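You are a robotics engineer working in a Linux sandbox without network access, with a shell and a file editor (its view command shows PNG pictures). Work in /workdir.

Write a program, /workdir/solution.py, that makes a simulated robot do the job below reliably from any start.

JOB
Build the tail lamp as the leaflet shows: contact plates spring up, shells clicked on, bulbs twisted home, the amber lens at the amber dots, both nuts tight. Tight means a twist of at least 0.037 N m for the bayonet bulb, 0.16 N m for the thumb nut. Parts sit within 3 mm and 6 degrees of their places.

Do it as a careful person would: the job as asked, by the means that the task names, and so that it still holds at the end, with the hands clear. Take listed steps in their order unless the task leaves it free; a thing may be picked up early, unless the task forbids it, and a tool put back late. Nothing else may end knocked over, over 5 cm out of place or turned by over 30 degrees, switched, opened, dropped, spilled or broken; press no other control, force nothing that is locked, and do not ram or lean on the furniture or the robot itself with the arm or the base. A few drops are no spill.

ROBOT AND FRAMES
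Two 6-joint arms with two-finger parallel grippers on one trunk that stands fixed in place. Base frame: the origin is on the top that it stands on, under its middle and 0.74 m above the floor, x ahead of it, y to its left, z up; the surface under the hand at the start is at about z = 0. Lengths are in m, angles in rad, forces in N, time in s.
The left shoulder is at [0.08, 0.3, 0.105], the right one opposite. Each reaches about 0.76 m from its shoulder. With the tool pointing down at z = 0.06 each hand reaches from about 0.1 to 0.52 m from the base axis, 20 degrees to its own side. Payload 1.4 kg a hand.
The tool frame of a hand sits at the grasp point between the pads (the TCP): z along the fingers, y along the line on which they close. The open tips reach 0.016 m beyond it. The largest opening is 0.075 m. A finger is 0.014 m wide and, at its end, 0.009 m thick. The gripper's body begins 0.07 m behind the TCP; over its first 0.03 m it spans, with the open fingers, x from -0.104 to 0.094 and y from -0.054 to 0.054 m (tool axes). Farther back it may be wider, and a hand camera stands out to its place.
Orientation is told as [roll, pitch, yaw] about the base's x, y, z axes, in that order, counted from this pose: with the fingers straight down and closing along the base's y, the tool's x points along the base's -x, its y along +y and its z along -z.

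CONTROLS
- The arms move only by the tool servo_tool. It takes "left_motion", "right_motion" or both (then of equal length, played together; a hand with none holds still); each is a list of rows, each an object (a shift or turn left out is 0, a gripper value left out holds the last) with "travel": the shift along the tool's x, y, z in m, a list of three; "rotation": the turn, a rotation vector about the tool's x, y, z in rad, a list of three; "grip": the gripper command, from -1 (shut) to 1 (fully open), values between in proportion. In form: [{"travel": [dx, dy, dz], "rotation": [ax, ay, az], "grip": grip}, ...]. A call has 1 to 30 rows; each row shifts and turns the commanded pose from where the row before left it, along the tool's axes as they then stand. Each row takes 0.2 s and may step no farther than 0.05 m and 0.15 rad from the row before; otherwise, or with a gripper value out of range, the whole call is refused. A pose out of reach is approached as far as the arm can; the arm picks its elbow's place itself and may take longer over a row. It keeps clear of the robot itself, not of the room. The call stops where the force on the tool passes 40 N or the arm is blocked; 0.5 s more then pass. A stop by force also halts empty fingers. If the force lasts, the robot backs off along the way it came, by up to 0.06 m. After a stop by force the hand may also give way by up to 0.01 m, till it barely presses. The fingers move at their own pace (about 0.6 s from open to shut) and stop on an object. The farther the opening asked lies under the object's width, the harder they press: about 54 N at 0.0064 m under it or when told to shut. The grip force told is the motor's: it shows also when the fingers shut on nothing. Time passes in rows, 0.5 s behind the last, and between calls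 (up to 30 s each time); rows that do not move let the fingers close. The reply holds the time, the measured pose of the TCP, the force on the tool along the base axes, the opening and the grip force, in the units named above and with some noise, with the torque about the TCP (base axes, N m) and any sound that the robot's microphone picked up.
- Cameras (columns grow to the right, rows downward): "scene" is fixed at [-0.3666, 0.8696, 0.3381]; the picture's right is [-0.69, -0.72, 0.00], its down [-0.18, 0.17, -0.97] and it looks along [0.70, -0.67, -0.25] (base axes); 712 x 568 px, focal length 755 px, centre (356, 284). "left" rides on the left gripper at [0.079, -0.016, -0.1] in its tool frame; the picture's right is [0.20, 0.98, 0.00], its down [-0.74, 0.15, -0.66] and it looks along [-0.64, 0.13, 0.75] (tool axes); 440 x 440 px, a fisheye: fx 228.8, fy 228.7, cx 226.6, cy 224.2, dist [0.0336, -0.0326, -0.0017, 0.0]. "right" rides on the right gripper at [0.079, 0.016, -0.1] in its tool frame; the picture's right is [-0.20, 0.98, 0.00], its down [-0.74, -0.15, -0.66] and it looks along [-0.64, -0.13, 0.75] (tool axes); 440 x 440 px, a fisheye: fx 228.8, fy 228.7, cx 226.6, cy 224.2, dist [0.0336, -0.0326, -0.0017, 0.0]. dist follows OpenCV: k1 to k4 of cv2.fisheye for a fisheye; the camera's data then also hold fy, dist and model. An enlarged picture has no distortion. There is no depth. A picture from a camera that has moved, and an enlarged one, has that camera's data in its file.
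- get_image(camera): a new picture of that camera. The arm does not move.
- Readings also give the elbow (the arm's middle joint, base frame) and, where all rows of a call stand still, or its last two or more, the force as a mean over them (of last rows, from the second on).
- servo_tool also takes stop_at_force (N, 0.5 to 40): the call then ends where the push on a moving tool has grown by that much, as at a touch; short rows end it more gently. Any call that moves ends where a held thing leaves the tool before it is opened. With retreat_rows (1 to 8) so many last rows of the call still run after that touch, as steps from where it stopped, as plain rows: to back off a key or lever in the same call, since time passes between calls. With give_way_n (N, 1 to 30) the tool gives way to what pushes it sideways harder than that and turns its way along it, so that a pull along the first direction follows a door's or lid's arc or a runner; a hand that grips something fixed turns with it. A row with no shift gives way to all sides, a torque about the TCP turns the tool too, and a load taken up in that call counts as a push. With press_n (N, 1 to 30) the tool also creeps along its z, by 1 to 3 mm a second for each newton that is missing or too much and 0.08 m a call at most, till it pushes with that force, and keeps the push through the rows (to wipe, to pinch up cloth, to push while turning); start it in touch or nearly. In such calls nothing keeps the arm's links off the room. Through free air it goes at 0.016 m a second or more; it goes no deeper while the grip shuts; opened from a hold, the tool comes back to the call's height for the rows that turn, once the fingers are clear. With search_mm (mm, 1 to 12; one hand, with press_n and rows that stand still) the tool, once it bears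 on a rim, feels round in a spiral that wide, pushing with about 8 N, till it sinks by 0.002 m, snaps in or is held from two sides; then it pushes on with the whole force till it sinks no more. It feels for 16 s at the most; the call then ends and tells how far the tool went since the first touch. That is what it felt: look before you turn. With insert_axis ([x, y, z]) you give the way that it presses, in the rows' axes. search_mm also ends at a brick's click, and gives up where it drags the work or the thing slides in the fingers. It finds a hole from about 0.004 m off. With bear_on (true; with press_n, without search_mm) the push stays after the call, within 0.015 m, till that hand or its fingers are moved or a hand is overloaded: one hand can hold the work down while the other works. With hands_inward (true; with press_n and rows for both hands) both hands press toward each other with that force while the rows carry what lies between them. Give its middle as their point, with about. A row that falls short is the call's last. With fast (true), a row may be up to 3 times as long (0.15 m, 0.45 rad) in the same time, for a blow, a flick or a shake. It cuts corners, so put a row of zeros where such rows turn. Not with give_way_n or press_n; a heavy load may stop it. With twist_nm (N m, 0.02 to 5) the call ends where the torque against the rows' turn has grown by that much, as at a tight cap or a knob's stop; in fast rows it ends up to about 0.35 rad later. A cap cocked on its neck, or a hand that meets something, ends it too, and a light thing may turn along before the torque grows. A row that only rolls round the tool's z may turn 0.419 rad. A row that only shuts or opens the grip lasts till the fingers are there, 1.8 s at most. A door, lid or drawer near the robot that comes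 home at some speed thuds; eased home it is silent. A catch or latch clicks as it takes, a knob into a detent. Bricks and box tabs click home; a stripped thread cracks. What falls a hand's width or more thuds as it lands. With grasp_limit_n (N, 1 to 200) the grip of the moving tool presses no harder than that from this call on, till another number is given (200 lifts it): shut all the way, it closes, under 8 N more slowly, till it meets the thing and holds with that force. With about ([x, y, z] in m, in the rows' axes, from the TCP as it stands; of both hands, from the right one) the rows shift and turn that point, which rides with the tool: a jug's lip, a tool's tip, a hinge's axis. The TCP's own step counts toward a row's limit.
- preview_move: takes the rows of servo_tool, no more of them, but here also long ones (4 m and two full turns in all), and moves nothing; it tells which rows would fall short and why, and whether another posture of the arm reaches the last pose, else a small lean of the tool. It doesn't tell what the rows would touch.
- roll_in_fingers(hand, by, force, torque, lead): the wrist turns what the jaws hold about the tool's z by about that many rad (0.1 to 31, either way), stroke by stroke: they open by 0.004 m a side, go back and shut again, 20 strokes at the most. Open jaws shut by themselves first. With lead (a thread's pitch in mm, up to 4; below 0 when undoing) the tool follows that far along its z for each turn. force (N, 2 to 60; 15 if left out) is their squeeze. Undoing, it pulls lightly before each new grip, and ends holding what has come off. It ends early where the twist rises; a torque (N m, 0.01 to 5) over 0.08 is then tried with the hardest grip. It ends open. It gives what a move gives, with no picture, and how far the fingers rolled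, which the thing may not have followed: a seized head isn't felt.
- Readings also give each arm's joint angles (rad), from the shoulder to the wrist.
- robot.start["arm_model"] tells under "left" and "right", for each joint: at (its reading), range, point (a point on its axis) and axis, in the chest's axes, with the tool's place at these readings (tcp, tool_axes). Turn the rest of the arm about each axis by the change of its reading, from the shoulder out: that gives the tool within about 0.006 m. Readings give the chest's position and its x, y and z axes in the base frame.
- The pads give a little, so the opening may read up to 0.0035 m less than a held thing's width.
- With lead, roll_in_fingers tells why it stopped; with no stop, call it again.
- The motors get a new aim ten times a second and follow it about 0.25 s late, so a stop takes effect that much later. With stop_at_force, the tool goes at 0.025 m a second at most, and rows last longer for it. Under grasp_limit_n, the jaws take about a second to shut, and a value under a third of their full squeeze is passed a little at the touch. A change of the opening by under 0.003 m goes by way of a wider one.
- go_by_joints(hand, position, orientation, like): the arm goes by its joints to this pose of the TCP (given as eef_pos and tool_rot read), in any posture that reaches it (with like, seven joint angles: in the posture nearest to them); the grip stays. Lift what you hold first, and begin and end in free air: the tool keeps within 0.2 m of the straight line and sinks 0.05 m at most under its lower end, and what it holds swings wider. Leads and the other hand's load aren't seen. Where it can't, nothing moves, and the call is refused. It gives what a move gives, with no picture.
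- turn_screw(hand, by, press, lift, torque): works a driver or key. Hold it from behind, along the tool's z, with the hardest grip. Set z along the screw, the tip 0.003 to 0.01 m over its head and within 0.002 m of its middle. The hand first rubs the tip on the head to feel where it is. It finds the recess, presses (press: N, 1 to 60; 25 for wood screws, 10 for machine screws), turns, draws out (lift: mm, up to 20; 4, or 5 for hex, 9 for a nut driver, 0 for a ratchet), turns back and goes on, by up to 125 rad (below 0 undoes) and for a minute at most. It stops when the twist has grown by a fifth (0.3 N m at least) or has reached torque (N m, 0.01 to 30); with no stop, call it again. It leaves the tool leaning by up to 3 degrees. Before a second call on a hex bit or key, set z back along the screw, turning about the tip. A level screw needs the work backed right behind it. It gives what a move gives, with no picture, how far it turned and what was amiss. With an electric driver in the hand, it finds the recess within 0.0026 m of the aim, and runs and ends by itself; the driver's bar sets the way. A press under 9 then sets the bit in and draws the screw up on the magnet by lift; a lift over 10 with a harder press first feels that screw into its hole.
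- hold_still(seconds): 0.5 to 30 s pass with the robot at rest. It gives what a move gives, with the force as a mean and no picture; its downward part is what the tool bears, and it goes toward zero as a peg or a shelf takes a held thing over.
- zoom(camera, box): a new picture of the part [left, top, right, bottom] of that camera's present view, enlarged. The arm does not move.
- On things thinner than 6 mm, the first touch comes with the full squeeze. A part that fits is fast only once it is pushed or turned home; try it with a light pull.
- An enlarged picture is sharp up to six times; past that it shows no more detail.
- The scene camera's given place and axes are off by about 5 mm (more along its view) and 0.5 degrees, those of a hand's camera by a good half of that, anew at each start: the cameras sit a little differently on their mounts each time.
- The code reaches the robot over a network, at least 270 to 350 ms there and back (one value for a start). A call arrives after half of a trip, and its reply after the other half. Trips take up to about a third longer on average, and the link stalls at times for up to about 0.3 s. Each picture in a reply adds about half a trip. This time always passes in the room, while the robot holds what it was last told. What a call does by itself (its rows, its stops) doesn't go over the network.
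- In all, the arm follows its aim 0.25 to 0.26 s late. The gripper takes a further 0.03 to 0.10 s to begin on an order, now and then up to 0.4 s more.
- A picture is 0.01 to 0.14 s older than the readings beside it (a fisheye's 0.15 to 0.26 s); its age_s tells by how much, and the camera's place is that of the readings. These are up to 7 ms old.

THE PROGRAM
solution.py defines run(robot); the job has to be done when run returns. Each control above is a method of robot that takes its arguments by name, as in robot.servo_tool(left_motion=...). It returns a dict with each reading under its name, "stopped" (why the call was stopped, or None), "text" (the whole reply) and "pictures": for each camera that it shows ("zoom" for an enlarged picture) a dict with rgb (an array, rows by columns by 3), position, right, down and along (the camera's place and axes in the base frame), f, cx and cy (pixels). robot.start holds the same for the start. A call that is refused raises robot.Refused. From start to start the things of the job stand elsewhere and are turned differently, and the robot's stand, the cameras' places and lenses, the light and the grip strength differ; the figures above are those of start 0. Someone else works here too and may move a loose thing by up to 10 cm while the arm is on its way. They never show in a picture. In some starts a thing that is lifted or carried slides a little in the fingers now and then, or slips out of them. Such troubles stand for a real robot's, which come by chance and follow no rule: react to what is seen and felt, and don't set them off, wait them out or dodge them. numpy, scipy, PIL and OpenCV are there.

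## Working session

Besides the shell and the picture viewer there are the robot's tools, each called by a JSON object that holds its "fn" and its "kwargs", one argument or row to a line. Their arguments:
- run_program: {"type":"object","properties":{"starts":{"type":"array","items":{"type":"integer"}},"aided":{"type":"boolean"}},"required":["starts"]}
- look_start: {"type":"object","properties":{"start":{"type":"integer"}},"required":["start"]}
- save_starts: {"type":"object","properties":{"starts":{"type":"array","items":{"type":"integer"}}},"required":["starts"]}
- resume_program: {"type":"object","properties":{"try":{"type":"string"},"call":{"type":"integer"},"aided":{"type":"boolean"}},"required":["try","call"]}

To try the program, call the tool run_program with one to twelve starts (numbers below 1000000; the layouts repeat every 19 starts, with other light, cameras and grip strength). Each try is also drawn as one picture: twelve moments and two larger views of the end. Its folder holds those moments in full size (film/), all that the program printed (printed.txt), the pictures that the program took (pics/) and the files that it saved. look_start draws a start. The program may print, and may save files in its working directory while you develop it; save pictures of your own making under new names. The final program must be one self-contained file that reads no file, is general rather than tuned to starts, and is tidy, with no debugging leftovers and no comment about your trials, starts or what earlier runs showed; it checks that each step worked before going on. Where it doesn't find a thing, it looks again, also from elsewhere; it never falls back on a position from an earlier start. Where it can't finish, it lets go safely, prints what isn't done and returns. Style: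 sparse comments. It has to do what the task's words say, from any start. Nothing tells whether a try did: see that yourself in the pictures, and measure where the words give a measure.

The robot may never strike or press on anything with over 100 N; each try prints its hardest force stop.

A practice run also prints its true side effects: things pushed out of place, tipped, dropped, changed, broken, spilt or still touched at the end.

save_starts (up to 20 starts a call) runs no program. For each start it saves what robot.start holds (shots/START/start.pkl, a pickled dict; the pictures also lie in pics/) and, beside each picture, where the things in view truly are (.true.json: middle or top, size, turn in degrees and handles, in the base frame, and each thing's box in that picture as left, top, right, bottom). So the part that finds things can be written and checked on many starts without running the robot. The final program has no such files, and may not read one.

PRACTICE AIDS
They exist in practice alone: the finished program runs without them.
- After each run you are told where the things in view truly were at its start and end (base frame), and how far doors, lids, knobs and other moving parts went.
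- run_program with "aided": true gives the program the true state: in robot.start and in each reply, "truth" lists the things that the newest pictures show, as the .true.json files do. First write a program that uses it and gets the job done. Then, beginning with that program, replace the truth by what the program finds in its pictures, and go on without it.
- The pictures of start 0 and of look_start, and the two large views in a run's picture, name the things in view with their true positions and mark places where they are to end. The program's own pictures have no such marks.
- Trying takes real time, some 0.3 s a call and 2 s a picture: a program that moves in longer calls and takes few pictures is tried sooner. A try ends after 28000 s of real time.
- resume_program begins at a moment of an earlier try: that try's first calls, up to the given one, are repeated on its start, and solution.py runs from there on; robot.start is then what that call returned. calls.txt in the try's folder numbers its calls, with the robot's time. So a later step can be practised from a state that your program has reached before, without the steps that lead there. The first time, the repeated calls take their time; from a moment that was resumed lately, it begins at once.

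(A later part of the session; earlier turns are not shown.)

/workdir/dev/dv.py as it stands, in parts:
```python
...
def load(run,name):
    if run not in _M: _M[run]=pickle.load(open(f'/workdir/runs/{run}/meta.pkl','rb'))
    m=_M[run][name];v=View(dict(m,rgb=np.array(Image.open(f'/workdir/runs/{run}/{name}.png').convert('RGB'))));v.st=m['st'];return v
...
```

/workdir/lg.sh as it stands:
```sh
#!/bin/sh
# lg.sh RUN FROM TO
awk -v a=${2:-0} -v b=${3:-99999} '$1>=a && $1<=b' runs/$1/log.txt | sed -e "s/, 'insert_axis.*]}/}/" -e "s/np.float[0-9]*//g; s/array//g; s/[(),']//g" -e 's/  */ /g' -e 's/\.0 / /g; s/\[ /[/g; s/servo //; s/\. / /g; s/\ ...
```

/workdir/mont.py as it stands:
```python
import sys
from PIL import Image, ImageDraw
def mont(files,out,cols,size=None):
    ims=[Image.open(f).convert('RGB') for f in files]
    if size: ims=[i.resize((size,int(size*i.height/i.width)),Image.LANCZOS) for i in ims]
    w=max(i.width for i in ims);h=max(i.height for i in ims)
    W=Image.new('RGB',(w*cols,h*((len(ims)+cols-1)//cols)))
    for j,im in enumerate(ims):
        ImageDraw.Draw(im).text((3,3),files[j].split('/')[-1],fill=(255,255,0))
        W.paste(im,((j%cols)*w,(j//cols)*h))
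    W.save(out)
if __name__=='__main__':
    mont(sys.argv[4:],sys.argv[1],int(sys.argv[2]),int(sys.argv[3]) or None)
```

View /workdir/start0/pics/000_scene.png

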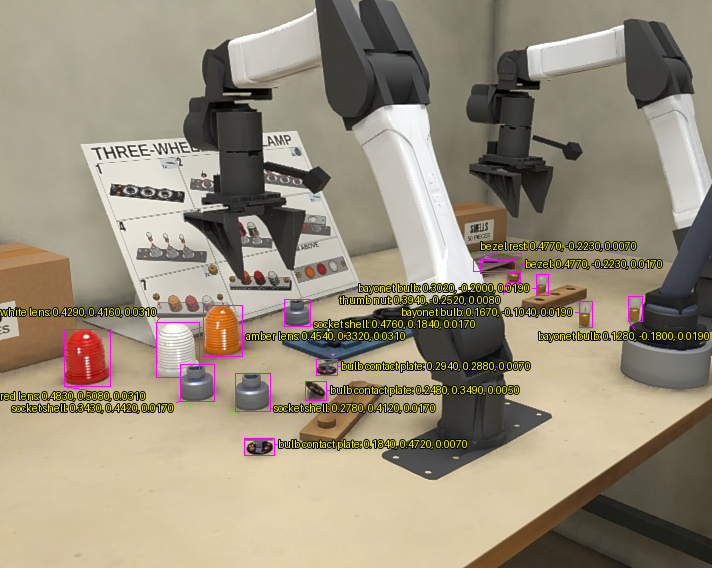

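```bash
cd /workdir && ls pics | head -80; ls runs | head -40; ls runs/001*/ runs/001*/pics | head -60
```

```text
002_start4
003_start8
004_start8
005_start13
005_start8
006_start8
007_start8
008_start8
009_start12
010_start12
011_start12
012_start12
013_start12
014_start12
015_start12
016_start12
017_start12
018_start12
019_start19
019_start20
019_start21
019_start22
019_start23
019_start24
019_start25
019_start26
019_start27
019_start28
020_start0
020_start1
020_start10
020_start13
020_start16
020_start17
020_start18
020_start2
020_start4
020_start5
020_start8
020_start9ls: cannot access 'runs/001*/': No such file or directory
ls: cannot access 'runs/001*/pics': No such file or directory
```

```bash
cd /workdir && ls runs/002_start4 runs/002_start4/pics runs/003_start8/pics runs/004_start8/pics | head -90; ls /tmp/*.png | head -50
```

```text
runs/002_start4:
base.png
calls.txt
film
film.png
leaf.png
leaf1.png
leaf2.png
leaf3.png
leaf4.png
pics
plate.png
printed.txt
shell.png
solution.py

runs/002_start4/pics:
000_left.json
000_left.png
000_right.json
000_right.png
000_scene.json
000_scene.png
001_zoom.json
001_zoom.png
002_zoom.json
002_zoom.png
003_zoom.json
003_zoom.png
004_zoom.json
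004_zoom.png
005_zoom.json
005_zoom.png
006_zoom.json
006_zoom.png
007_zoom.json
007_zoom.png
009_zoom.json
009_zoom.png

runs/003_start8/pics:
000_left.json
000_left.png
000_right.json
000_right.png
000_scene.json
000_scene.png
056_left.json
056_left.png

runs/004_start8/pics:
000_left.json
000_left.png
000_right.json
000_right.png
000_scene.json
000_scene.png
004_left.json
004_left.png
005_zoom.json
005_zoom.png
010_left.json
010_left.png
011_zoom.json
011_zoom.png
016_left.json
016_left.png
017_zoom.json
017_zoom.png
022_left.json
022_left.png
023_zoom.json
023_zoom.png
028_left.json
028_left.png
029_zoom.json
029_zoom.png
034_left.json
034_left.png
035_zoom.json
035_zoom.png
040_left.json
040_left.png
041_zoom.json
041_zoom.png
046_left.json
046_left.png
047_zoom.json
047_zoom.png
052_left.json
/tmp/a.png
/tmp/b.png
/tmp/hc0.png
/tmp/hc12.png
/tmp/hc18.png
/tmp/hc6.png
/tmp/sc0.png
/tmp/sc12.png
/tmp/sc18.png
/tmp/sc6.png
```

```bash
cd /workdir && python3 mont.py /tmp/a.png 2 600 runs/002_start4/leaf1.png runs/002_start4/leaf2.png runs/002_start4/leaf3.png runs/002_start4/leaf4.png
```

```text
(no output)
```

View /tmp/a.png

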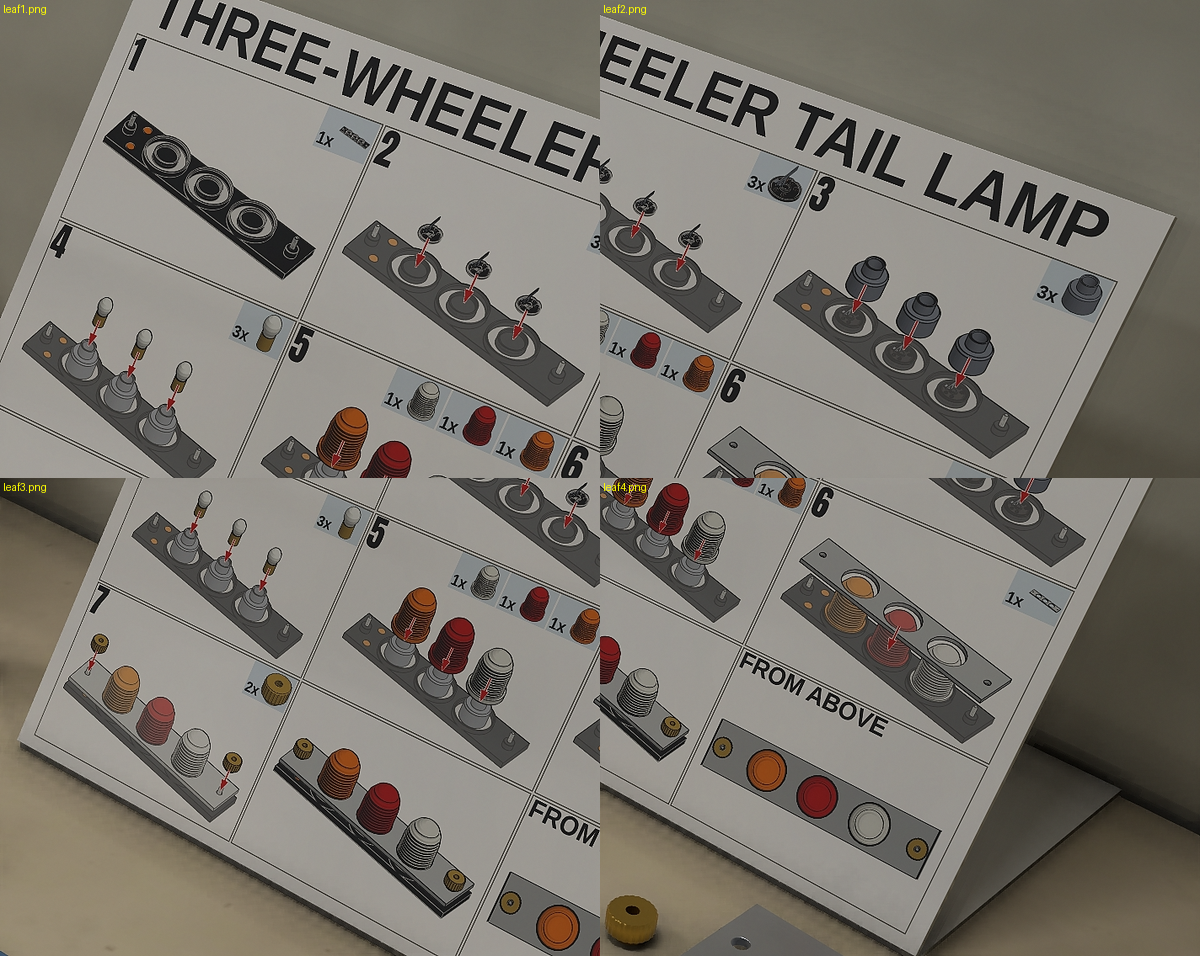

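```bash
cd /workdir && for s in 12 3 6; do echo == $s; grep -n "## take bezel" runs/023_start$s/log.txt | head -3; done; a=$(grep "## take bezel" runs/023_start12/log.txt | head -1 | cut -d' ' -f1); W=150 ./lg.sh 023_start12 $((a+9)) $((a+48)); python3 - <<'E'
import pickle,numpy as np
np.set_printoptions(precision=2,suppress=True,linewidth=150)
for s in (0,8,9):
    d,_=pickle.load(open(f'/workdir/runs/025_start{s}/fr.pkl','rb'))
    for k in (24,60,len(d)-1):
        print(s,k,[np.degrees(i[3]) for i in d[k][3]])
E
```

```text
== 12
711:555 ## take bezel [ 476.5 -557.8   20.6] tilt 0 right cost 1.5 lean 10 final
== 3
714:562 ## take bezel [ 397.4 -121.4   18.2] tilt 0 right cost 1.9 lean 20 final
== 6
624:504 ## take bezel [ 409.4 -126.4   15.7] tilt 0 left cost 2.3 lean 20 final
564 fit Bezel 0.89 206 [477.3 -556.4 36.9] d [-0.1 1 0.1 -0.5 -0.5 -0.1]
565 r 30 t1129 [309.6 -253.9 183.3] F [2 0 2] w56.5 
566 r 5 t1131 [264.4 -255.2 104.6] F [1 1 2] w56.5 
567 fit Lamp 0.94 64 [360.6 -213.8 0.7] d [0.5 0.6 0.7 0.2 -0.1 -0.1]
568 fit Bezel 0.83 195 [267.6 -221.6 91 ] d [0.4 0 -0.7 -0.6 -0.5 -0 ]
568 >> look bezel 0 r est [-92 -11.5 91 ] tilt 1 toolx [-0 -1.] true
569 r 12 t1136 [360.1 -245.6 92.1] F [1 0 -2] w56.5 
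570 r 17 t1140 [357.9 -247.8 54.8] F [-4 -2 1] w56.5 
571 fit Lamp 0.96 76 [358.5 -214.6 -0.6] d [-1.5 -0.2 -0.6 -0 0.3 -0 ]
572 fit Bezel 0.59 116 [359.7 -213.9 45.8] d [0.1 0.6 2.3 -0.6 -0.1 0.7]
572 >> look bezel 0 r est [-0.4 0.5 45.8] tilt 1 toolx [-0 -1.] true 0 0 28 90 8
573 r 8 t1144 [359.1 -249.5 50.1] F [4 1 7] w56.5 
574 r 8 t1147 [358.9 -249.7 49.9] F [2 0 7] w56.5 
575 r 8 t1150 [358.8 -249.1 50 ] F [3 0 8] w56.5 
576 r 9 t1152 [355 -249.2 41.5] F [-1 0 30] w56.5 
577 r 8 t1155 [358.1 -248.7 48 ] F [-2 0 6] w56.5 {press_n: 4} 
578 >> STUCK bezel 0 r est [0.6 0 38.4] tilt 1 toolx [-0.1 -1 ] true 0 -2 22 89 8
579 r 2 t1157 [358.1 -248.7 47.7] F [-1 0 -2] w56.5 
580 r 4 t1159 [358 -248.9 50 ] F [-1 -1 0] w56.5 
581 fit Lamp 0.90 81 [359 -215.7 -0 ] d [-1 -1.3 -0 -0.1 0.2 -0.2]
582 fit Bezel 0.60 122 [360 -213.9 41 ] d [-0.1 -0.5 -0.1 -2.7 0.1 0.3]
582 >> look bezel 0 r est [-0.2 0.6 41 ] tilt 2 toolx [-0.1 -1 ] true 1 -1 23 89 8
583 r 8 t1163 [358.7 -249.4 48.6] F [5 2 4] w56.5 
584 r 8 t1165 [358.5 -249.3 48.6] F [-2 2 1] w56.5 
585 r 8 t1168 [358.5 -247.8 48.5] F [4 0 3] w56.5 
586 r 9 t1170 [357.7 -249.1 34.4] F [-3 0 6] w56.5 
587 r 8 t1173 [357.6 -249 34.7] F [0 1 4] w56.5 {press_n: 4} 
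588 >> entered bezel 0 r est [0.1 -0.4 26.7] tilt 0 toolx [-0.1 -1 ] true 0 0 23 89 1
589 r 2 t1175 [357.5 -249 34.9] F [-1 1 0] w56.5 
590 r 1 t1176 [354.8 -247.6 34.9] F [-3 1 -1] w71 
591 r 3 t1178 [354.7 -246.6 60.3] F [0 0 -4] w71 
592 fit Lamp 0.93 115 [359.2 -214.8 0.4] d [-0.9 -0.4 0.4 -0.1 0.1 -0 ]
593 fit Bezel 0.73 173 [359.1 -214.3 24.6] d [-1 0.1 1.6 -0.1 -0 -0.5]
593 >> LEFT bezel 0 r est [-4.7 1.7 53.6] tilt 1 toolx [-0.1 -1 ] true 0 0 23 89 0
593 == checkpoint bezel0
593 ## examine thumb nut [391.4 -424.2 7.6] 0.88
594 r 19 t1185 [388.1 -424.9 91.7] F [0 0 2] w74.9 
596 fit nut 0.77 109 [395.6 -429.2 -2.4] d [-0.2 0.6 -2.4 0.2 0.8 -0 ]
596 fit bulb 0.33 52 [389.4 -424.6 -3.4] d [-5.6 4.7 -3.4 0.1 -0.2 0 ]
596 fit nut 0.50 88 [400.7 -431.5 13.5] d [0.7 0.7 1.7 -0.1 -0.1 3.4]
596 fit nut 0.42 73 [402 -430.6 12.4] d [1.2 -0.2 0.6 -0 -0.1 -1.9]
596 fit nut 0.45 101 [396.7 -430.1 15.5] d [0.9 -0.3 0.4 0.2 0.1 -0 ]
596 fit nut 0.43 75 [399 -433.4 14.1] d [0.2 0.5 2.3 0 0 3.9]
596 recognised thumb nut 0.77 [395.6 -429.2 -2.4] 0
596 ## take thumb nut [395.6 -429.2 5.2] tilt 0 right cost 1.1 lean 0 final
597 r 9 t1194 [392.8 -428.4 45.9] F [-1 0 2] w45.7 
598 fit nut 0.78 109 [394.1 -429.9 -3.7] d [-1.5 -0.7 -1.3 0.3 0.3 -0 ]
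599 r 8 t1198 [394.8 -430.9 25.5] F [2 -1 1] w45.7 
600 fit nut 0.89 125 [393.8 -430.7 -4.1] d [-0.3 -0.9 -0.4 0 -0.1 -0 ]
601 r 7 t1201 [392.5 -430.3 18.5] F [-2 1 0] w45.7 
602 r 8 t1203 [393.1 -430.5 17.8] F [-6 1 2] w45.6 
603 r 1 t1205 [393.8 -430.6 17.9] F [-5 2 2] w22.6 {grasp_limit_n: 35} 
0 24 [array([-0.04,  0.16, -0.26,  0.09,  0.09, -0.1 ]), array([-0.12,  0.05,  0.03, -0.05,  0.1 , -0.1 ])]
0 60 [array([-0.15,  0.04, -0.16,  0.2 ,  0.06, -0.25]), array([-0.05,  0.37, -0.37,  0.16,  0.01, -0.24])]
0 90 [array([-0.21, -0.1 , -0.02,  0.09,  0.03, -0.24]), array([-0.04,  0.35, -0.34,  0.1 ,  0.13,  0.01])]
8 24 [array([ 0.07, -0.01, -0.01, -0.02,  0.01,  0.04]), array([ 0.06, -0.18, -0.08,  0.1 , -0.02,  0.1 ])]
8 60 [array([ 0.17, -0.09,  0.17, -0.08,  0.05,  0.07]), array([ 0.34,  0.19, -0.57,  0.2 ,  0.16,  0.32])]
8 90 [array([ 0.2 , -0.03, -0.06,  0.02, -0.07,  0.09]), array([ 0.12,  0.2 , -1.21,  0.79,  0.17,  0.22])]
9 24 [array([-0.07, -0.13, -0.17,  0.19,  0.01, -0.02]), array([-0.07, -0.15, -0.21,  0.16,  0.14, -0.15])]
9 60 [array([-0.11, -0.22, -0.07,  0.05,  0.15, -0.23]), array([-0.43, -0.46,  0.11,  0.08, -0.02, -0.31])]
9 90 [array([-0.04, -0.12,  0.09, -0.12,  0.13,  0.03]), array([-0.36, -0.48,  0.36, -0.02, -0.05, -0.38])]
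```

```bash
cd /workdir && W=130 ./lg.sh 023_start6 514 540 | grep -v Lamp; W=130 ./lg.sh 023_start3 572 610 | grep -v Lamp;  grep -h "LEFT.*lens" runs/023_start{12,3,6}/log.txt | cut -c1-130
```

```text
514 fit Bezel 0.78 214 [409 -121.3 32.6] d [0.6 -0.6 1.4 -0.1 0 0.3]
515 l 18 t964 [225.2 240.6 105.9] F [1 -1 2] w56.9 
517 fit Bezel 0.76 209 [225.4 204 96.1] d [0.2 -0.2 -0.2 0.3 0.3 -0.1]
517 >> look bezel 0 l est [-89.2 -0.7 96.1] tilt 1 toolx [-0 0.9] true
518 l 12 t968 [316.4 241.8 91.7] F [1 -1 -2] w56.9 
519 l 17 t972 [312.1 240.5 50.7] F [3 -1 0] w56.9 
521 fit Bezel 0.65 146 [312.1 204.9 43.3] d [0.1 1.2 2.4 -1.1 0.2 -0.1]
521 >> look bezel 0 l est [-2.5 0.2 43.3] tilt 2 toolx [0 0.9] true -1 0 34 -90 3
522 l 8 t976 [314.4 239 47.8] F [-4 0 -2] w56.9 
523 l 8 t978 [313.4 239.6 48 ] F [2 -1 0] w56.9 
524 l 8 t981 [314.2 240.7 48.3] F [2 -2 0] w56.9 
525 l 9 t984 [313.2 240.7 34.5] F [-5 0 10] w56.9 
526 l 8 t986 [313.4 240.6 35 ] F [-5 -1 6] w56.9 {press_n: 4} 
527 >> entered bezel 0 l est [-0.3 0.3 27.2] tilt 0 toolx [0 0.9] true 0 0 23 -90 1
528 l 2 t988 [313.4 240.3 35.6] F [-1 0 0] w56.9 
529 l 1 t989 [313.7 239.9 35.6] F [2 1 0] w71.3 
530 l 3 t991 [316.8 239.7 61.4] F [0 0 -3] w71.3 
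532 fit Bezel 0.55 124 [314.6 205.1 24.6] d [0 0.4 1.6 0.3 -0.1 0.6]
532 >> LEFT bezel 0 l est [1.6 0.2 53.9] tilt 0 toolx [0 0.9] true 0 0 23 -90 0
532 == checkpoint bezel0
532 ## examine thumb nut [289.7 -10.4 7.6] 1.00
533 l 10 t995 [289.6 -13.7 92.9] F [-2 4 -1] w74.9 
535 fit nut 0.80 113 [291.2 -16.4 -6.6] d [2.4 -1.7 -6.6 0.3 0.3 0 ]
535 fit bulb 0.24 38 [283.4 -10.4 0 ] d [-4.8 3.7 0 -0.2 -0 -0 ]
535 fit nut 0.45 99 [291.8 -17.1 12.1] d [3 -2.4 -3 0.1 0.1 -0 ]
535 fit nut 0.39 69 [295.2 -20.9 9.6] d [2.8 -2.6 -2.2 0 0 -1 ]
535 fit nut 0.39 69 [292.2 -20.1 11.5] d [1.4 -0.6 -0.3 -0.1 -0.1 1.7]
535 fit nut 0.43 77 [297 -19 9.4] d [3.4 -2.2 -2.4 0 0 -1 ]
535 recognised thumb nut 0.80 [291.2 -16.4 -6.6] 0
535 FAILED in advance the thumb nut cannot be reached
535 ## examine thumb nut [291.2 -16.4 1 ] 1.00
536 l 3 t1004 [292.6 -18.3 85.7] F [0 0 2] w74.9 
538 fit nut 0.83 116 [290.7 -16.5 -7.1] d [2.6 -1.6 -7.1 0 0.2 -0 ]
538 fit bulb 0.32 51 [283.2 -8.1 -1.1] d [-4.3 6.3 -1.1 0.2 -0.3 -0 ]
538 fit nut 0.51 112 [291.1 -16.9 12 ] d [3 -2 -3.1 -0.1 0.2 -0 ]
538 fit nut 0.40 72 [294.3 -20.9 9.6] d [2.6 -2.3 -2.2 0 0 -1.5]
538 fit nut 0.43 77 [296.2 -19 9.3] d [3.3 -2 -2.5 0.1 0.1 -1.9]
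538 fit nut 0.37 69 [298 -16 8.8] d [4.2 -0.8 -3 -0 -0.2 2.3]
538 recognised thumb nut 0.83 [290.7 -16.5 -7.1] 0
538 FAILED in advance the thumb nut cannot be reached
538 ## examine thumb nut [290.7 -16.5 0.5] 1.00
539 l 3 t1010 [291.3 -18.4 82.3] F [0 -1 2] w74.9 
572 fit Bezel 0.83 229 [395.2 -121 32 ] d [-0.2 -0.4 -2.1 -0.2 -0.1 -0.1]
573 r 17 t1148 [172.5 111.5 110.1] F [0 0 2] w57.1 
575 fit Bezel 0.72 200 [171.8 148.1 96.5] d [0.5 0.1 -0.6 0.2 0 0.2]
575 >> look bezel 0 r est [-93.8 -1.2 96.5] tilt 0 toolx [0 -0.9] true
576 r 12 t1152 [270 114.6 94.5] F [-5 -7 -4] w57.1 
577 r 17 t1157 [264 116.4 57.9] F [2 2 7] w57.1 
579 fit Bezel 0.63 142 [266.3 152.7 42.2] d [-1 -0.1 -1.2 0.9 0.1 0.5]
579 >> look bezel 0 r est [-0.2 2.9 42.2] tilt 2 toolx [0 -0.9] true 0 -2 22 -90 11
580 r 8 t1161 [267.7 117.2 56.2] F [3 6 10] w57.1 
581 r 8 t1163 [268.2 117.3 55.7] F [-2 -4 6] w57.1 
582 r 8 t1166 [267.6 116.3 56.2] F [3 5 9] w57.1 
583 r 9 t1168 [268 115.6 50.7] F [-3 -5 24] w57.1 
584 r 8 t1171 [268.7 116.2 54.9] F [-3 -4 7] w57.1 {press_n: 4} 
585 >> STUCK bezel 0 r est [2 1.8 40 ] tilt 0 toolx [-0 -0.9] true 1 -2 22 -91 11
586 r 2 t1173 [268.3 116.2 55.8] F [3 5 7] w57.1 
587 r 4 t1174 [268.2 115.9 56 ] F [0 -1 2] w57.1 
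589 fit Bezel 0.59 133 [266.4 148.8 38.6] d [-0.3 -1.7 -1.8 -1.3 -0.1 0.2]
589 >> look bezel 0 r est [-0.1 -1 38.6] tilt 1 toolx [-0 -0.9] true 1 -2 22 -91 11
590 r 8 t1179 [267.8 115.6 55.9] F [2 2 5] w57.1 
591 r 8 t1181 [268.6 115.3 55.8] F [-4 -5 0] w57.1 
592 r 8 t1184 [266.6 115.9 56.1] F [4 7 6] w57.1 
593 r 9 t1186 [267.4 115.7 52.1] F [-2 -5 23] w57.1 
594 r 8 t1189 [268.7 115.8 55.3] F [-4 -7 1] w57.1 {press_n: 4} 
595 >> STUCK bezel 0 r est [1.6 0 39.3] tilt 0 toolx [-0 -0.9] true 1 -3 22 -91 11
596 r 2 t1191 [268.2 115.6 55.5] F [3 7 6] w57.1 
597 r 4 t1192 [266.2 115.9 55.9] F [-2 -5 -1] w57.1 
599 fit Bezel 0.59 131 [265.9 149 39.7] d [-0.2 -0 0.2 -0.6 -0.1 0.2]
599 >> look bezel 0 r est [-0.7 -1 39.7] tilt 1 toolx [-0 -0.9] true 1 -2 23 -91 11
600 r 8 t1197 [269 115.5 55.6] F [2 3 3] w57.1 
601 r 8 t1199 [268 115.8 55.5] F [-2 -4 -2] w57.1 
602 r 8 t1202 [266.9 116.1 55.7] F [5 6 4] w57.1 
603 r 9 t1204 [267.5 116.1 51.8] F [-2 -6 22] w57.1 
604 r 8 t1222 [268.1 116.8 53.1] F [-3 -8 8] w57.1 {press_n: 4 insert_axis: [0.36761887896574413 0.0032528342340577667 0.929970848
605 >> STUCK bezel 0 r est [0.8 0.8 37.2] tilt 1 toolx [-0 -0.9] true 2 -2 22 -92 11
606 r 2 t1224 [269.5 116.1 54.2] F [2 6 9] w57.1 
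607 r 5 t1226 [266.5 116.4 54.7] F [2 2 4] w57.1 
609 fit Bezel 0.60 130 [266.1 149.9 40 ] d [0.1 -0.5 1.3 0 -0.1 0.1]
609 >> look bezel 0 r est [-0.6 -0.1 40 ] tilt 0 toolx [-0 -0.9] true 1 -2 22 -91 11
610 r 8 t1230 [268.1 116.3 54.6] F [2 3 3] w57.1 
469 >> LEFT amber_lens 66 r est [-0.8  0.4 73.8] tilt 0 toolx [-0.8 -0.2] true 1 0 16 75.0 0
501 >> LEFT red_lens 0 l est [ 0.6 -3.  75.2] tilt 1 toolx [-0.2  0.7] true 0 0 16 34.0 0
553 >> LEFT white_lens -66 r est [-5.4 -5.  83.8] tilt 1 toolx [0.3 0.9] true 0 0 16 88.0 0
487 >> LEFT amber_lens 66 l est [-0.5 -1.  76.5] tilt 0 toolx [-1. -0.] true 0 1 16 -131.0 0
519 >> LEFT red_lens 0 l est [ 0.7  0.2 80.4] tilt 0 toolx [0. 1.] true 1 0 16 -20.0 0
559 >> LEFT white_lens -66 l est [ 1.8 -0.1 78.9] tilt 0 toolx [0.7 0.7] true 0 -1 16 139.0 0
440 >> LEFT amber_lens 66 l est [ 0.8 -0.6 78.9] tilt 1 toolx [-0.8  0.2] true 1 0 16 -95.0 0
471 >> LEFT red_lens 0 l est [-2.1  0.5 79. ] tilt 0 toolx [-0.2  0.9] true 0 0 16 -74.0 0
501 >> LEFT white_lens -66 l est [-0.5 -0.5 76.8] tilt 0 toolx [-0.7  0.7] true 0 0 16 -64.0 0
```

```bash
cd /workdir && cat dev/m34.py; cat dev/dv.py; grep -h "sank\|went since" runs/023_start*/log.txt | cut -c1-420 | head -5; grep -h "search_mm" runs/023_start*/log.txt | sed 's/.*search_mm/search_mm/' | cut -c1-330
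```

```text
exec(open('dev/dv.py').read())
import re,collections,os
NM=dict(plate='Plate',shell='shell',bulb='bulb',lens='lens',nut='nut',bezel='Bezel');R=collections.defaultdict(list)
for run in sorted(glob.glob(f'runs/{sys.argv[1]}_*')):
    stuck=False
    for l in open(run+'/log.txt'):
        if 'STUCK' in l or 'FAILED' in l: stuck=True
        if '## take' in l: stuck=False
        m=re.match(r'(\d+) >> (look|LEFT) (\S+) (\S+) (\S) est \[(.*?)\] tilt (\S+) toolx \[(.*?)\] true (.+)',l)
        if not m or len(m[9].split())<5 or (stuck and m[2]=='look'): continue
        n=int(m[1]);k=m[3].split('_')[-1];t=np.array(m[9].split(),float)
        if k=='bezel' and m[2]=='look' or not os.path.exists(f'{run}/fit/{n-1:03d}_Lamp.pkl') or '7'==run[-1] and n>400 or t[4]>4: continue
        a=case(f'{run}/fit/{n-1:03d}_Lamp.pkl');b=case(f'{run}/fit/{n:03d}_{NM[k]}.pkl');b[0].pose=a[0].pose
        lamp=a[2].moved(np.array([-.4,0,1.4,0,-1.2,0])*SC)
        lamp=fit_edges([a[0]],LAMP,lamp,spread(3*MM,.4*DEG),4).pose
        f=fit_edges([b[0]],b[1],b[2],spread(5*MM,3*DEG),8);p=lamp.inv@f.pose;eye=lamp.inv(a[0].pose.p)
        mid=p(EZ*b[1].height/2);true=np.array([t[0],t[1]+float(m[4]),t[2]+b[1].height/MM/2+np.radians(t[4])*b[1].radius/MM*(.6 if k=='bulb' else .8)])*MM
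        s=unit(eye-true);side=unit(np.cross(EZ,s));d=mid-true;h=unit(flat(s))
        R[k,m[2]].append([d@s/norm(eye-true)*100,d@side/MM,d@np.cross(s,side)/MM,*d/MM,p.z@h/DEG,p.z@side/DEG,t[4],f.share])
print('nearer% side up | X Y Z | tilt-to-eye tilt-side true-tilt share')
for k,v in sorted(R.items()): v=np.array(v);print(k,len(v),np.median(v,0),'sd',v.std(0)[:8].round(1))
import sys,pickle,glob,json
from PIL import Image
for _f in sorted(glob.glob('/workdir/src/[a-y]_*.py')): exec(compile(open(_f).read(),_f,'exec'))
np.set_printoptions(linewidth=200,suppress=True,precision=2)
def rpy(r): return Rotation.from_euler('xyz',r).as_matrix()@TOOL_DOWN
_M={}
def load(run,name):
    if run not in _M: _M[run]=pickle.load(open(f'/workdir/runs/{run}/meta.pkl','rb'))
    m=_M[run][name];v=View(dict(m,rgb=np.array(Image.open(f'/workdir/runs/{run}/{name}.png').convert('RGB'))));v.st=m['st'];return v
def draw(v,items,k=1.5,gamma=.7,crop=None):
    im=cv2.resize((255*(v.rgb/255)**gamma).astype('uint8'),None,fx=k,fy=k,interpolation=cv2.INTER_CUBIC)
    for it in items:
        U=in_picture(v,*it)[1] if isinstance(it,tuple) else it
        for u in U:
            if np.abs(u).max()<3000: cv2.circle(im,tuple(np.round(((u+.5)*k-.5)*16).astype(int).tolist()),10,(255,0,255),-1,cv2.LINE_AA,4)
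    return im
def label(im,t): cv2.putText(im,str(t),(3,14),0,.45,(255,255,0),1,cv2.LINE_AA);return im
def tile(ims,cols,out='/tmp/a.png'):
    h=max(i.shape[0] for i in ims);w=max(i.shape[1] for i in ims);W=np.zeros((h*((len(ims)+cols-1)//cols),w*cols,3),'uint8')
    for j,i in enumerate(ims): W[j//cols*h:j//cols*h+i.shape[0],j%cols*w:j%cols*w+i.shape[1]]=i
    Image.fromarray(W).save(out)
def calib(make,g,obs,free,sig=1.0,iters=(6,5,4,3,3,2,2),report=True):
    """obs: list of [views,pose,prior,mean]; refines model parameters g[free] by scoring edge offsets."""
    g0=dict(g);g=dict(g)
    for L in iters:
        H=np.eye(len(free))/sig**2;b=np.array([(g0[a]-g[a]) for a in free])/sig**2
        for o in obs:
            views,pose,prior,mean=o[:4];mk=lambda g:make(g,*o[4:]);m=mk(g)
            f=fit_edges(views,m,pose,prior,L,mean);o[1]=pose=f.pose;A=np.zeros((6+len(free),)*2);c=np.zeros(6+len(free));A[:6,:6]=prior;c[:6]=-prior@pose.minus(mean)
            for v in views:
                P,u,n,ch=in_picture(v,m,pose)
                if len(u)<5: continue
                off,s=find_edges(v,m,u,n,ch,L)
                sl=np.column_stack([((v.pixels(P+e*1e-5)-u)*n).sum(1) for e in np.eye(3)])*1e5;J=[sl,np.cross(P-pose.p,sl)]
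                for a in free:
                    u2=in_picture(v,mk(dict(g,**{a:g[a]+1e-3})),pose)[1]
                    d=u2[np.argmin(norm(u[:,None]-u2[None]),1)]-u;d[norm(d)>.05]=0
                    J.append((d*n).sum(1)[:,None]*1e3)
                J=np.hstack(J);w=(s>0)/(1+(off/(L/3))**2)**2/1.0
                A+=J.T@(J*w[:,None]);c+=J.T@(w*off)
            S=A[6:,:6]@np.linalg.inv(A[:6,:6]);H+=A[6:,6:]-S@A[:6,6:];b+=c[6:]-S@c[:6];o.append if 0 else None
            o_share=f.share
        for a,x in zip(free,np.linalg.solve(H,b)): g[a]+=x
    if report: print({a:round(float(g[a]),2) for a in g})
    return g
MODELS=dict(shell=SHELL,lens=LENS,bulb=BULB,nut=NUT,Plate=PLATE,Bezel=BEZEL,Lamp=LAMP)
def pic(run,n):
    calls=[int(l.split()[0]) for l in open(f'/workdir/runs/{run}/calls.txt') if l.split()[-1] in('zoom','get_image')]
    fs=[x for x in sorted(glob.glob(f'/workdir/runs/{run}/pics/*.png'),key=lambda x:int(x.split('/')[-1].split('_')[0]))];f=fs[calls.index(n)-len(calls)]
    return View(dict(json.load(open(f[:-4]+'.json')),rgb=np.array(Image.open(f).convert('RGB'))))
def case(path):
    run=path.split('/')[-3];n,name=path.split('/')[-1][:-4].split('_');d=pickle.load(open(path,'rb'));v=pic(run,int(n));v.pose=Pose(d[0],d[1])
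    v.hidden=np.unpackbits(d[6])[:v.hidden.size].reshape(v.hidden.shape);v.n=int(n)
    return v,MODELS.get(name),Pose(d[2],d[3]),Pose(d[4],d[5]),d[7],d[8],d[9]
SC=np.array([MM]*3+[DEG]*3)
547   servo r 8 t1092 [ 354.8 -281.2   45.5] F [-5  1  6] w44.3 {'press_n': 4, 'insert_axis': [-0.36740805103446983, -0.007122832265650327, 0.9300325743196136], 'search_mm': 3}  ['the right tool went since the first touch: [0.0001, 0.0001, -0.0009]']
88   servo l 8 t208 [259.1  80.1  40.9] F [ 4 -5  9] w0.3 {'press_n': 4, 'insert_axis': [0.06039776215169421, 0.03105025379409149, 0.9976913310570509], 'search_mm': 3}  ['the left tool went since the first touch: [0.0017, -0.0012, -0.0031]']
207   servo l 8 t453 [262.6  79.1  39.4] F [ 4 -4  5] w36.2 {'press_n': 10, 'insert_axis': [-0.10402198442931765, 0.014715822896812543, 0.994466123762824], 'search_mm': 3} stopped in row 7 (left hand): it sank and bears again, or is held from two sides; the commanded pose is now the measured one ['the left tool went since the first touch: [-0.0001, -0.0002, -0.0009]', 'heard: snap', 'stopped in row 7 (left hand): it 
257   servo l 8 t555 [262.6 143.4  40.9] F [ 5 -4  4] w36.1 {'press_n': 10, 'insert_axis': [-0.03506250216199069, 0.0034516270230961293, 0.999379160885914], 'search_mm': 3} stopped in row 8 (left hand): it sank and bears again, or is held from two sides; the commanded pose is now the measured one ['the left tool went since the first touch: [0.0015, -0.0034, -0.007]', 'heard: snap', 'stopped in row 8 (left hand): it s
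604   servo r 8 t1222 [268.1 116.8  53.1] F [-3 -8  8] w57.1 {'press_n': 4, 'insert_axis': [0.36761887896574413, 0.0032528342340577667, 0.9299708484126884], 'search_mm': 3}  ['the right tool went since the first touch: [0.0, 0.0007, -0.0004]']
search_mm': 3}  ['the right tool went since the first touch: [0.0001, 0.0001, -0.0009]']
search_mm': 3}  ['the left tool went since the first touch: [0.0017, -0.0012, -0.0031]']
search_mm': 3} stopped in row 7 (left hand): it sank and bears again, or is held from two sides; the commanded pose is now the measured one ['the left tool went since the first touch: [-0.0001, -0.0002, -0.0009]', 'heard: snap', 'stopped in row 7 (left hand): it sank and bears again, or is held from two sides; the commanded pose
search_mm': 3} stopped in row 8 (left hand): it sank and bears again, or is held from two sides; the commanded pose is now the measured one ['the left tool went since the first touch: [0.0015, -0.0034, -0.007]', 'heard: snap', 'stopped in row 8 (left hand): it sank and bears again, or is held from two sides; the commanded pose i
search_mm': 3}  ['the right tool went since the first touch: [0.0, 0.0007, -0.0004]']
search_mm': 5}  ['the right tool went since the first touch: [0.0017, 0.0003, -0.0003]']
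search_mm': 3} stopped in row 7 (right hand): it sank and bears again, or is held from two sides; the commanded pose is now the measured one ['the right tool went since the first touch: [-0.0004, 0.0002, -0.0008]', 'heard: snap', 'stopped in row 7 (right hand): it sank and bears again, or is held from two sides; the commanded po
search_mm': 3} stopped in row 8 (right hand): it sank and bears again, or is held from two sides; the commanded pose is now the measured one ['the right tool went since the first touch: [0.003, -0.0001, -0.0071]', 'heard: snap', 'stopped in row 8 (right hand): it sank and bears again, or is held from two sides; the commanded pos
```

```bash
cd /workdir && ls runs/023_start12/fit | grep "nut.jpg" | tr '\n' ' '; python3 mont.py /tmp/a.png 4 330 $(ls runs/023_start12/fit/*nut.jpg | sed -n 3,8p) $(ls runs/023_start6/fit/*nut.jpg | sed -n 9,14p)
```

```text
247_nut.jpg 293_nut.jpg 343_nut.jpg 596_nut.jpg 598_nut.jpg 600_nut.jpg 605_nut.jpg 609_nut.jpg 612_nut.jpg 622_nut.jpg 654_nut.jpg 663_nut.jpg 665_nut.jpg 667_nut.jpg 672_nut.jpg 676_nut.jpg 679_nut.jpg 696_nut.jpg 699_nut.jpg 702_nut.jpg 703_nut.jpg 706_nut.jpg 708_nut.jpg 713_nut.jpg 715_nut.jpg 717_nut.jpg 721_nut.jpg 723_nut.jpg 725_nut.jpg 730_nut.jpg 732_nut.jpg 740_nut.jpg 743_nut.jpg 745_nut.jpg 750_nut.jpg 752_nut.jpg 760_nut.jpg 762_nut.jpg 764_nut.jpg 769_nut.jpg 771_nut.jpg 779_nut.jpg 781_nut.jpg 783_nut.jpg 789_nut.jpg 791_nut.jpg 799_nut.jpg 801_nut.jpg 803_nut.jpg 808_nut.jpg 810_nut.jpg 818_nut.jpg 820_nut.jpg 822_nut.jpg 826_nut.jpg 828_nut.jpg 836_nut.jpg 838_nut.jpg 840_nut.jpg 844_nut.jpg 846_nut.jpg 854_nut.jpg 856_nut.jpg 858_nut.jpg 863_nut.jpg 865_nut.jpg 873_nut.jpg 
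```

View /tmp/a.png

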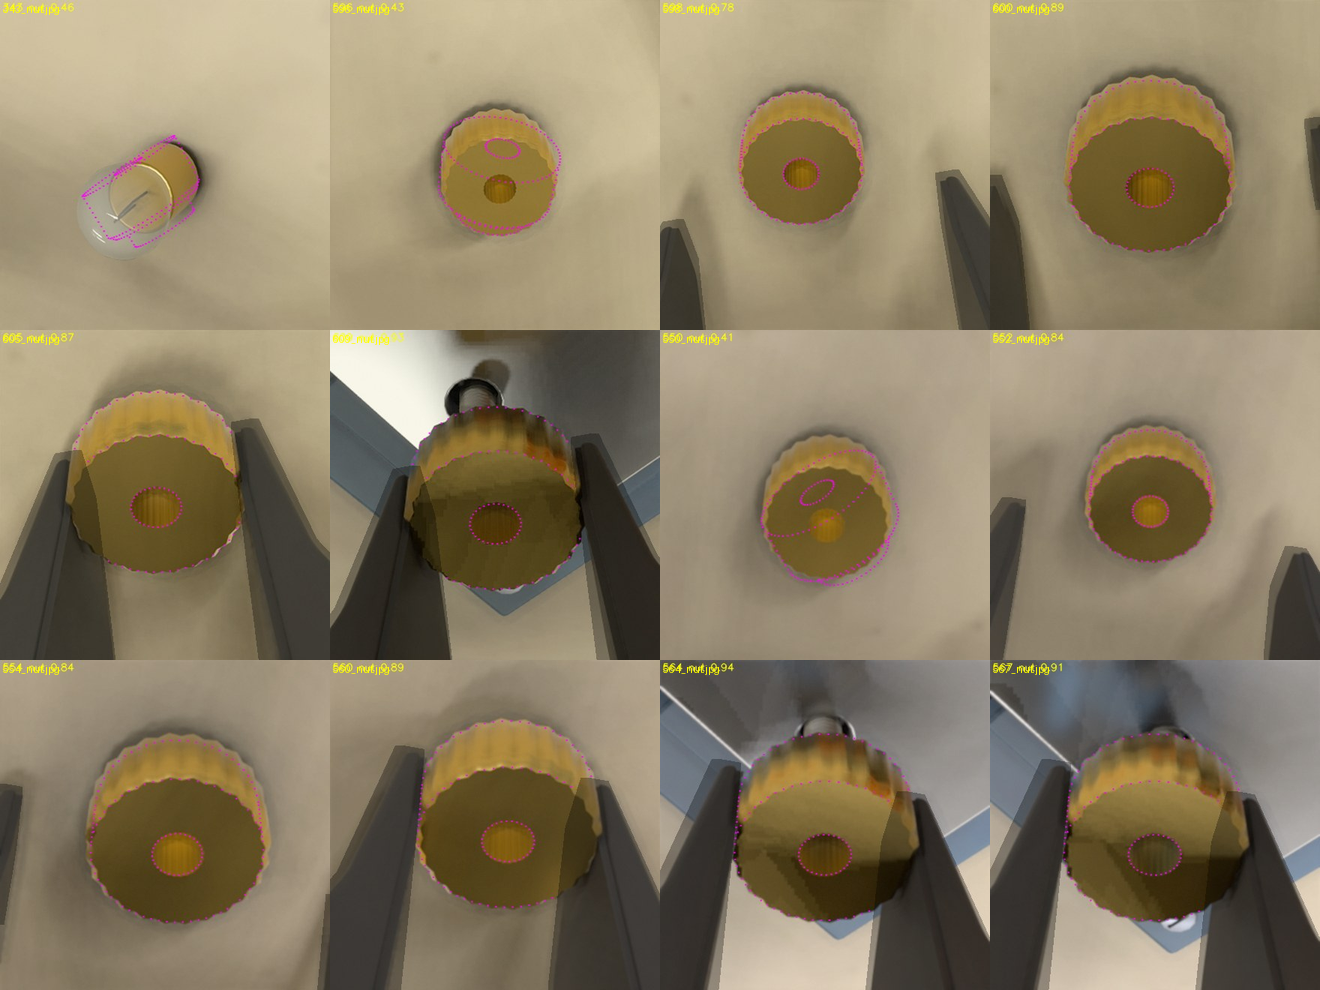

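```bash
cd /workdir && W=140 ./lg.sh 023_start6 560 590; grep -h "heard" runs/0*/log.txt | grep -o "heard: [a-z ,]*" | sort | uniq -c; cat runs/023_start6/printed.txt | tail -5
```

```text
560 fit nut 0.89 102 [287.7 -11.2 10.2] d [-0.9 3.3 0.7 1.8 1.8 0 ]
561 l 30 t1063 [310.9 330.1 83.7] F [0 0 1] w22.8 
562 l 1 t1064 [312.7 330.4 68.2] F [0 0 1] w22.8 
563 fit Lamp 0.56 63 [315.6 207.3 0 ] d [1 2.6 0 0.4 -0.1 0.3]
564 fit nut 0.94 107 [315.4 327.1 47.9] d [0.2 -0.3 0.2 -0.5 -0.3 0 ]
564 >> look thumb_nut 125 l est [1 -2.6 47.9] tilt 1 toolx [0.6 -0.8] true 5 -3 50 150 3
565 l 8 t1068 [313.5 331.1 59.5] F [-4 -1 -2] w22.8 
566 fit Lamp 0.59 64 [313.7 205.1 -0 ] d [-0.7 0.4 -0 0.1 0.1 0 ]
567 fit nut 0.91 104 [315 329.8 40.1] d [0.1 -0.1 0.1 -0.2 0.1 -0 ]
567 >> look thumb_nut 125 l est [0.6 0.1 40.1] tilt 0 toolx [0.6 -0.8] true 4 0 42 152 4
568 l 8 t1072 [314.5 331.6 60.3] F [-2 -1 0] w22.8 
569 l 8 t1074 [313.8 332 59.4] F [2 0 0] w22.8 
570 l 5 t1076 [312.4 332.1 54.3] F [-2 0 -1] w22.8 
571 l 8 t1078 [312.5 331.4 53.9] F [-1 1 3] w22.8 {press_n: 4} 
572 >> entered thumb_nut 125 l est [-1.1 -1.1 34.4] tilt 0 toolx [0.6 -0.8] true 2 0 36 151 4
573 l 2 t1080 [312.9 331.7 54.2] F [-4 0 -1] w22.8 
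574 l 7 t1082 [314.2 332.9 54.3] F [-4 -1 -2] w22.8 
574 >> stroke 0..48 Tz 0.05 t6 -0.13 lag -1.8
575 >> turned thumb_nut 125 l est [-1.7 0.7 34.7] tilt 0 toolx [-0.2 -1 ] true 0 1 36 103 3
576 l 7 t1085 [316.2 331.2 54.4] F [-3 0 -1] w22.8 
576 >> stroke 48..96 Tz 0.03 t6 -0.03 lag -1.7
577 l 7 t1088 [316.3 328.5 53.2] F [5 0 0] w22.7 
577 >> stroke 96..144 Tz 0.04 t6 -0.02 lag -1.9
578 l 7 t1090 [329.8 329.7 55.5] F [6 2 6] w22.7 
578 >> stroke 144..192 Tz 0.28 t6 0.01 lag -2.3
579 >> turned thumb_nut 125 l est [16.5 3.1 36.1] tilt 4 toolx [-0.5 0.9] true 20 4 36 -41 7
580 l 7 t1092 [356.1 322.7 64.5] F [6 -1 4] w22.7 [heard: pop]
580 >> stroke 192..240 Tz 0.18 t6 -0.08 lag -1.7
581 >> turned thumb_nut 125 l est [47.3 -5.3 45.6] tilt 11 toolx [0.4 0.9] true 21 2 37 -90 5
582 l 1 t1094 [325.4 328.4 55.4] F [3 0 4] w31.9 
583 l 30 t1101 [316.1 333.2 54.5] F [5 1 0] w31.7 
584 l 3 t1103 [314.8 334.8 54.7] F [3 1 0] w31.7 
584 >> stroke 240 Tz -0.05 t6 0.08 lag 1.5
585 l 8 t1105 [312 331.5 52.8] F [-2 0 -2] w31.7 
586 l 8 t1108 [313.7 331.9 53.2] F [3 0 0] w31.7 
587 l 1 t1110 [311.9 331.5 53.1] F [-5 -2 0] w4.7 {grasp_limit_n: 35} 
588 l 7 t1112 [314.8 330.2 54.2] F [4 1 1] w0 stopped in row 7 left hand: the held thing left the tool; the commanded pose is now the measur
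588 FAILED in stroke the left hand did not get where it was sent
589 l 1 t1113 [314.8 330.2 54.3] F [2 1 1] w30.1 
589 ## examine thumb nut [313.5 327.4 7.6] 1.00
590 l 9 t1116 [309.6 336.8 86.8] F [4 2 2] w74.8 
      5 heard: pop
     15 heard: snap
Stopped: the right hand did not get where it was sent
Not done: 2 x thumb nut
```

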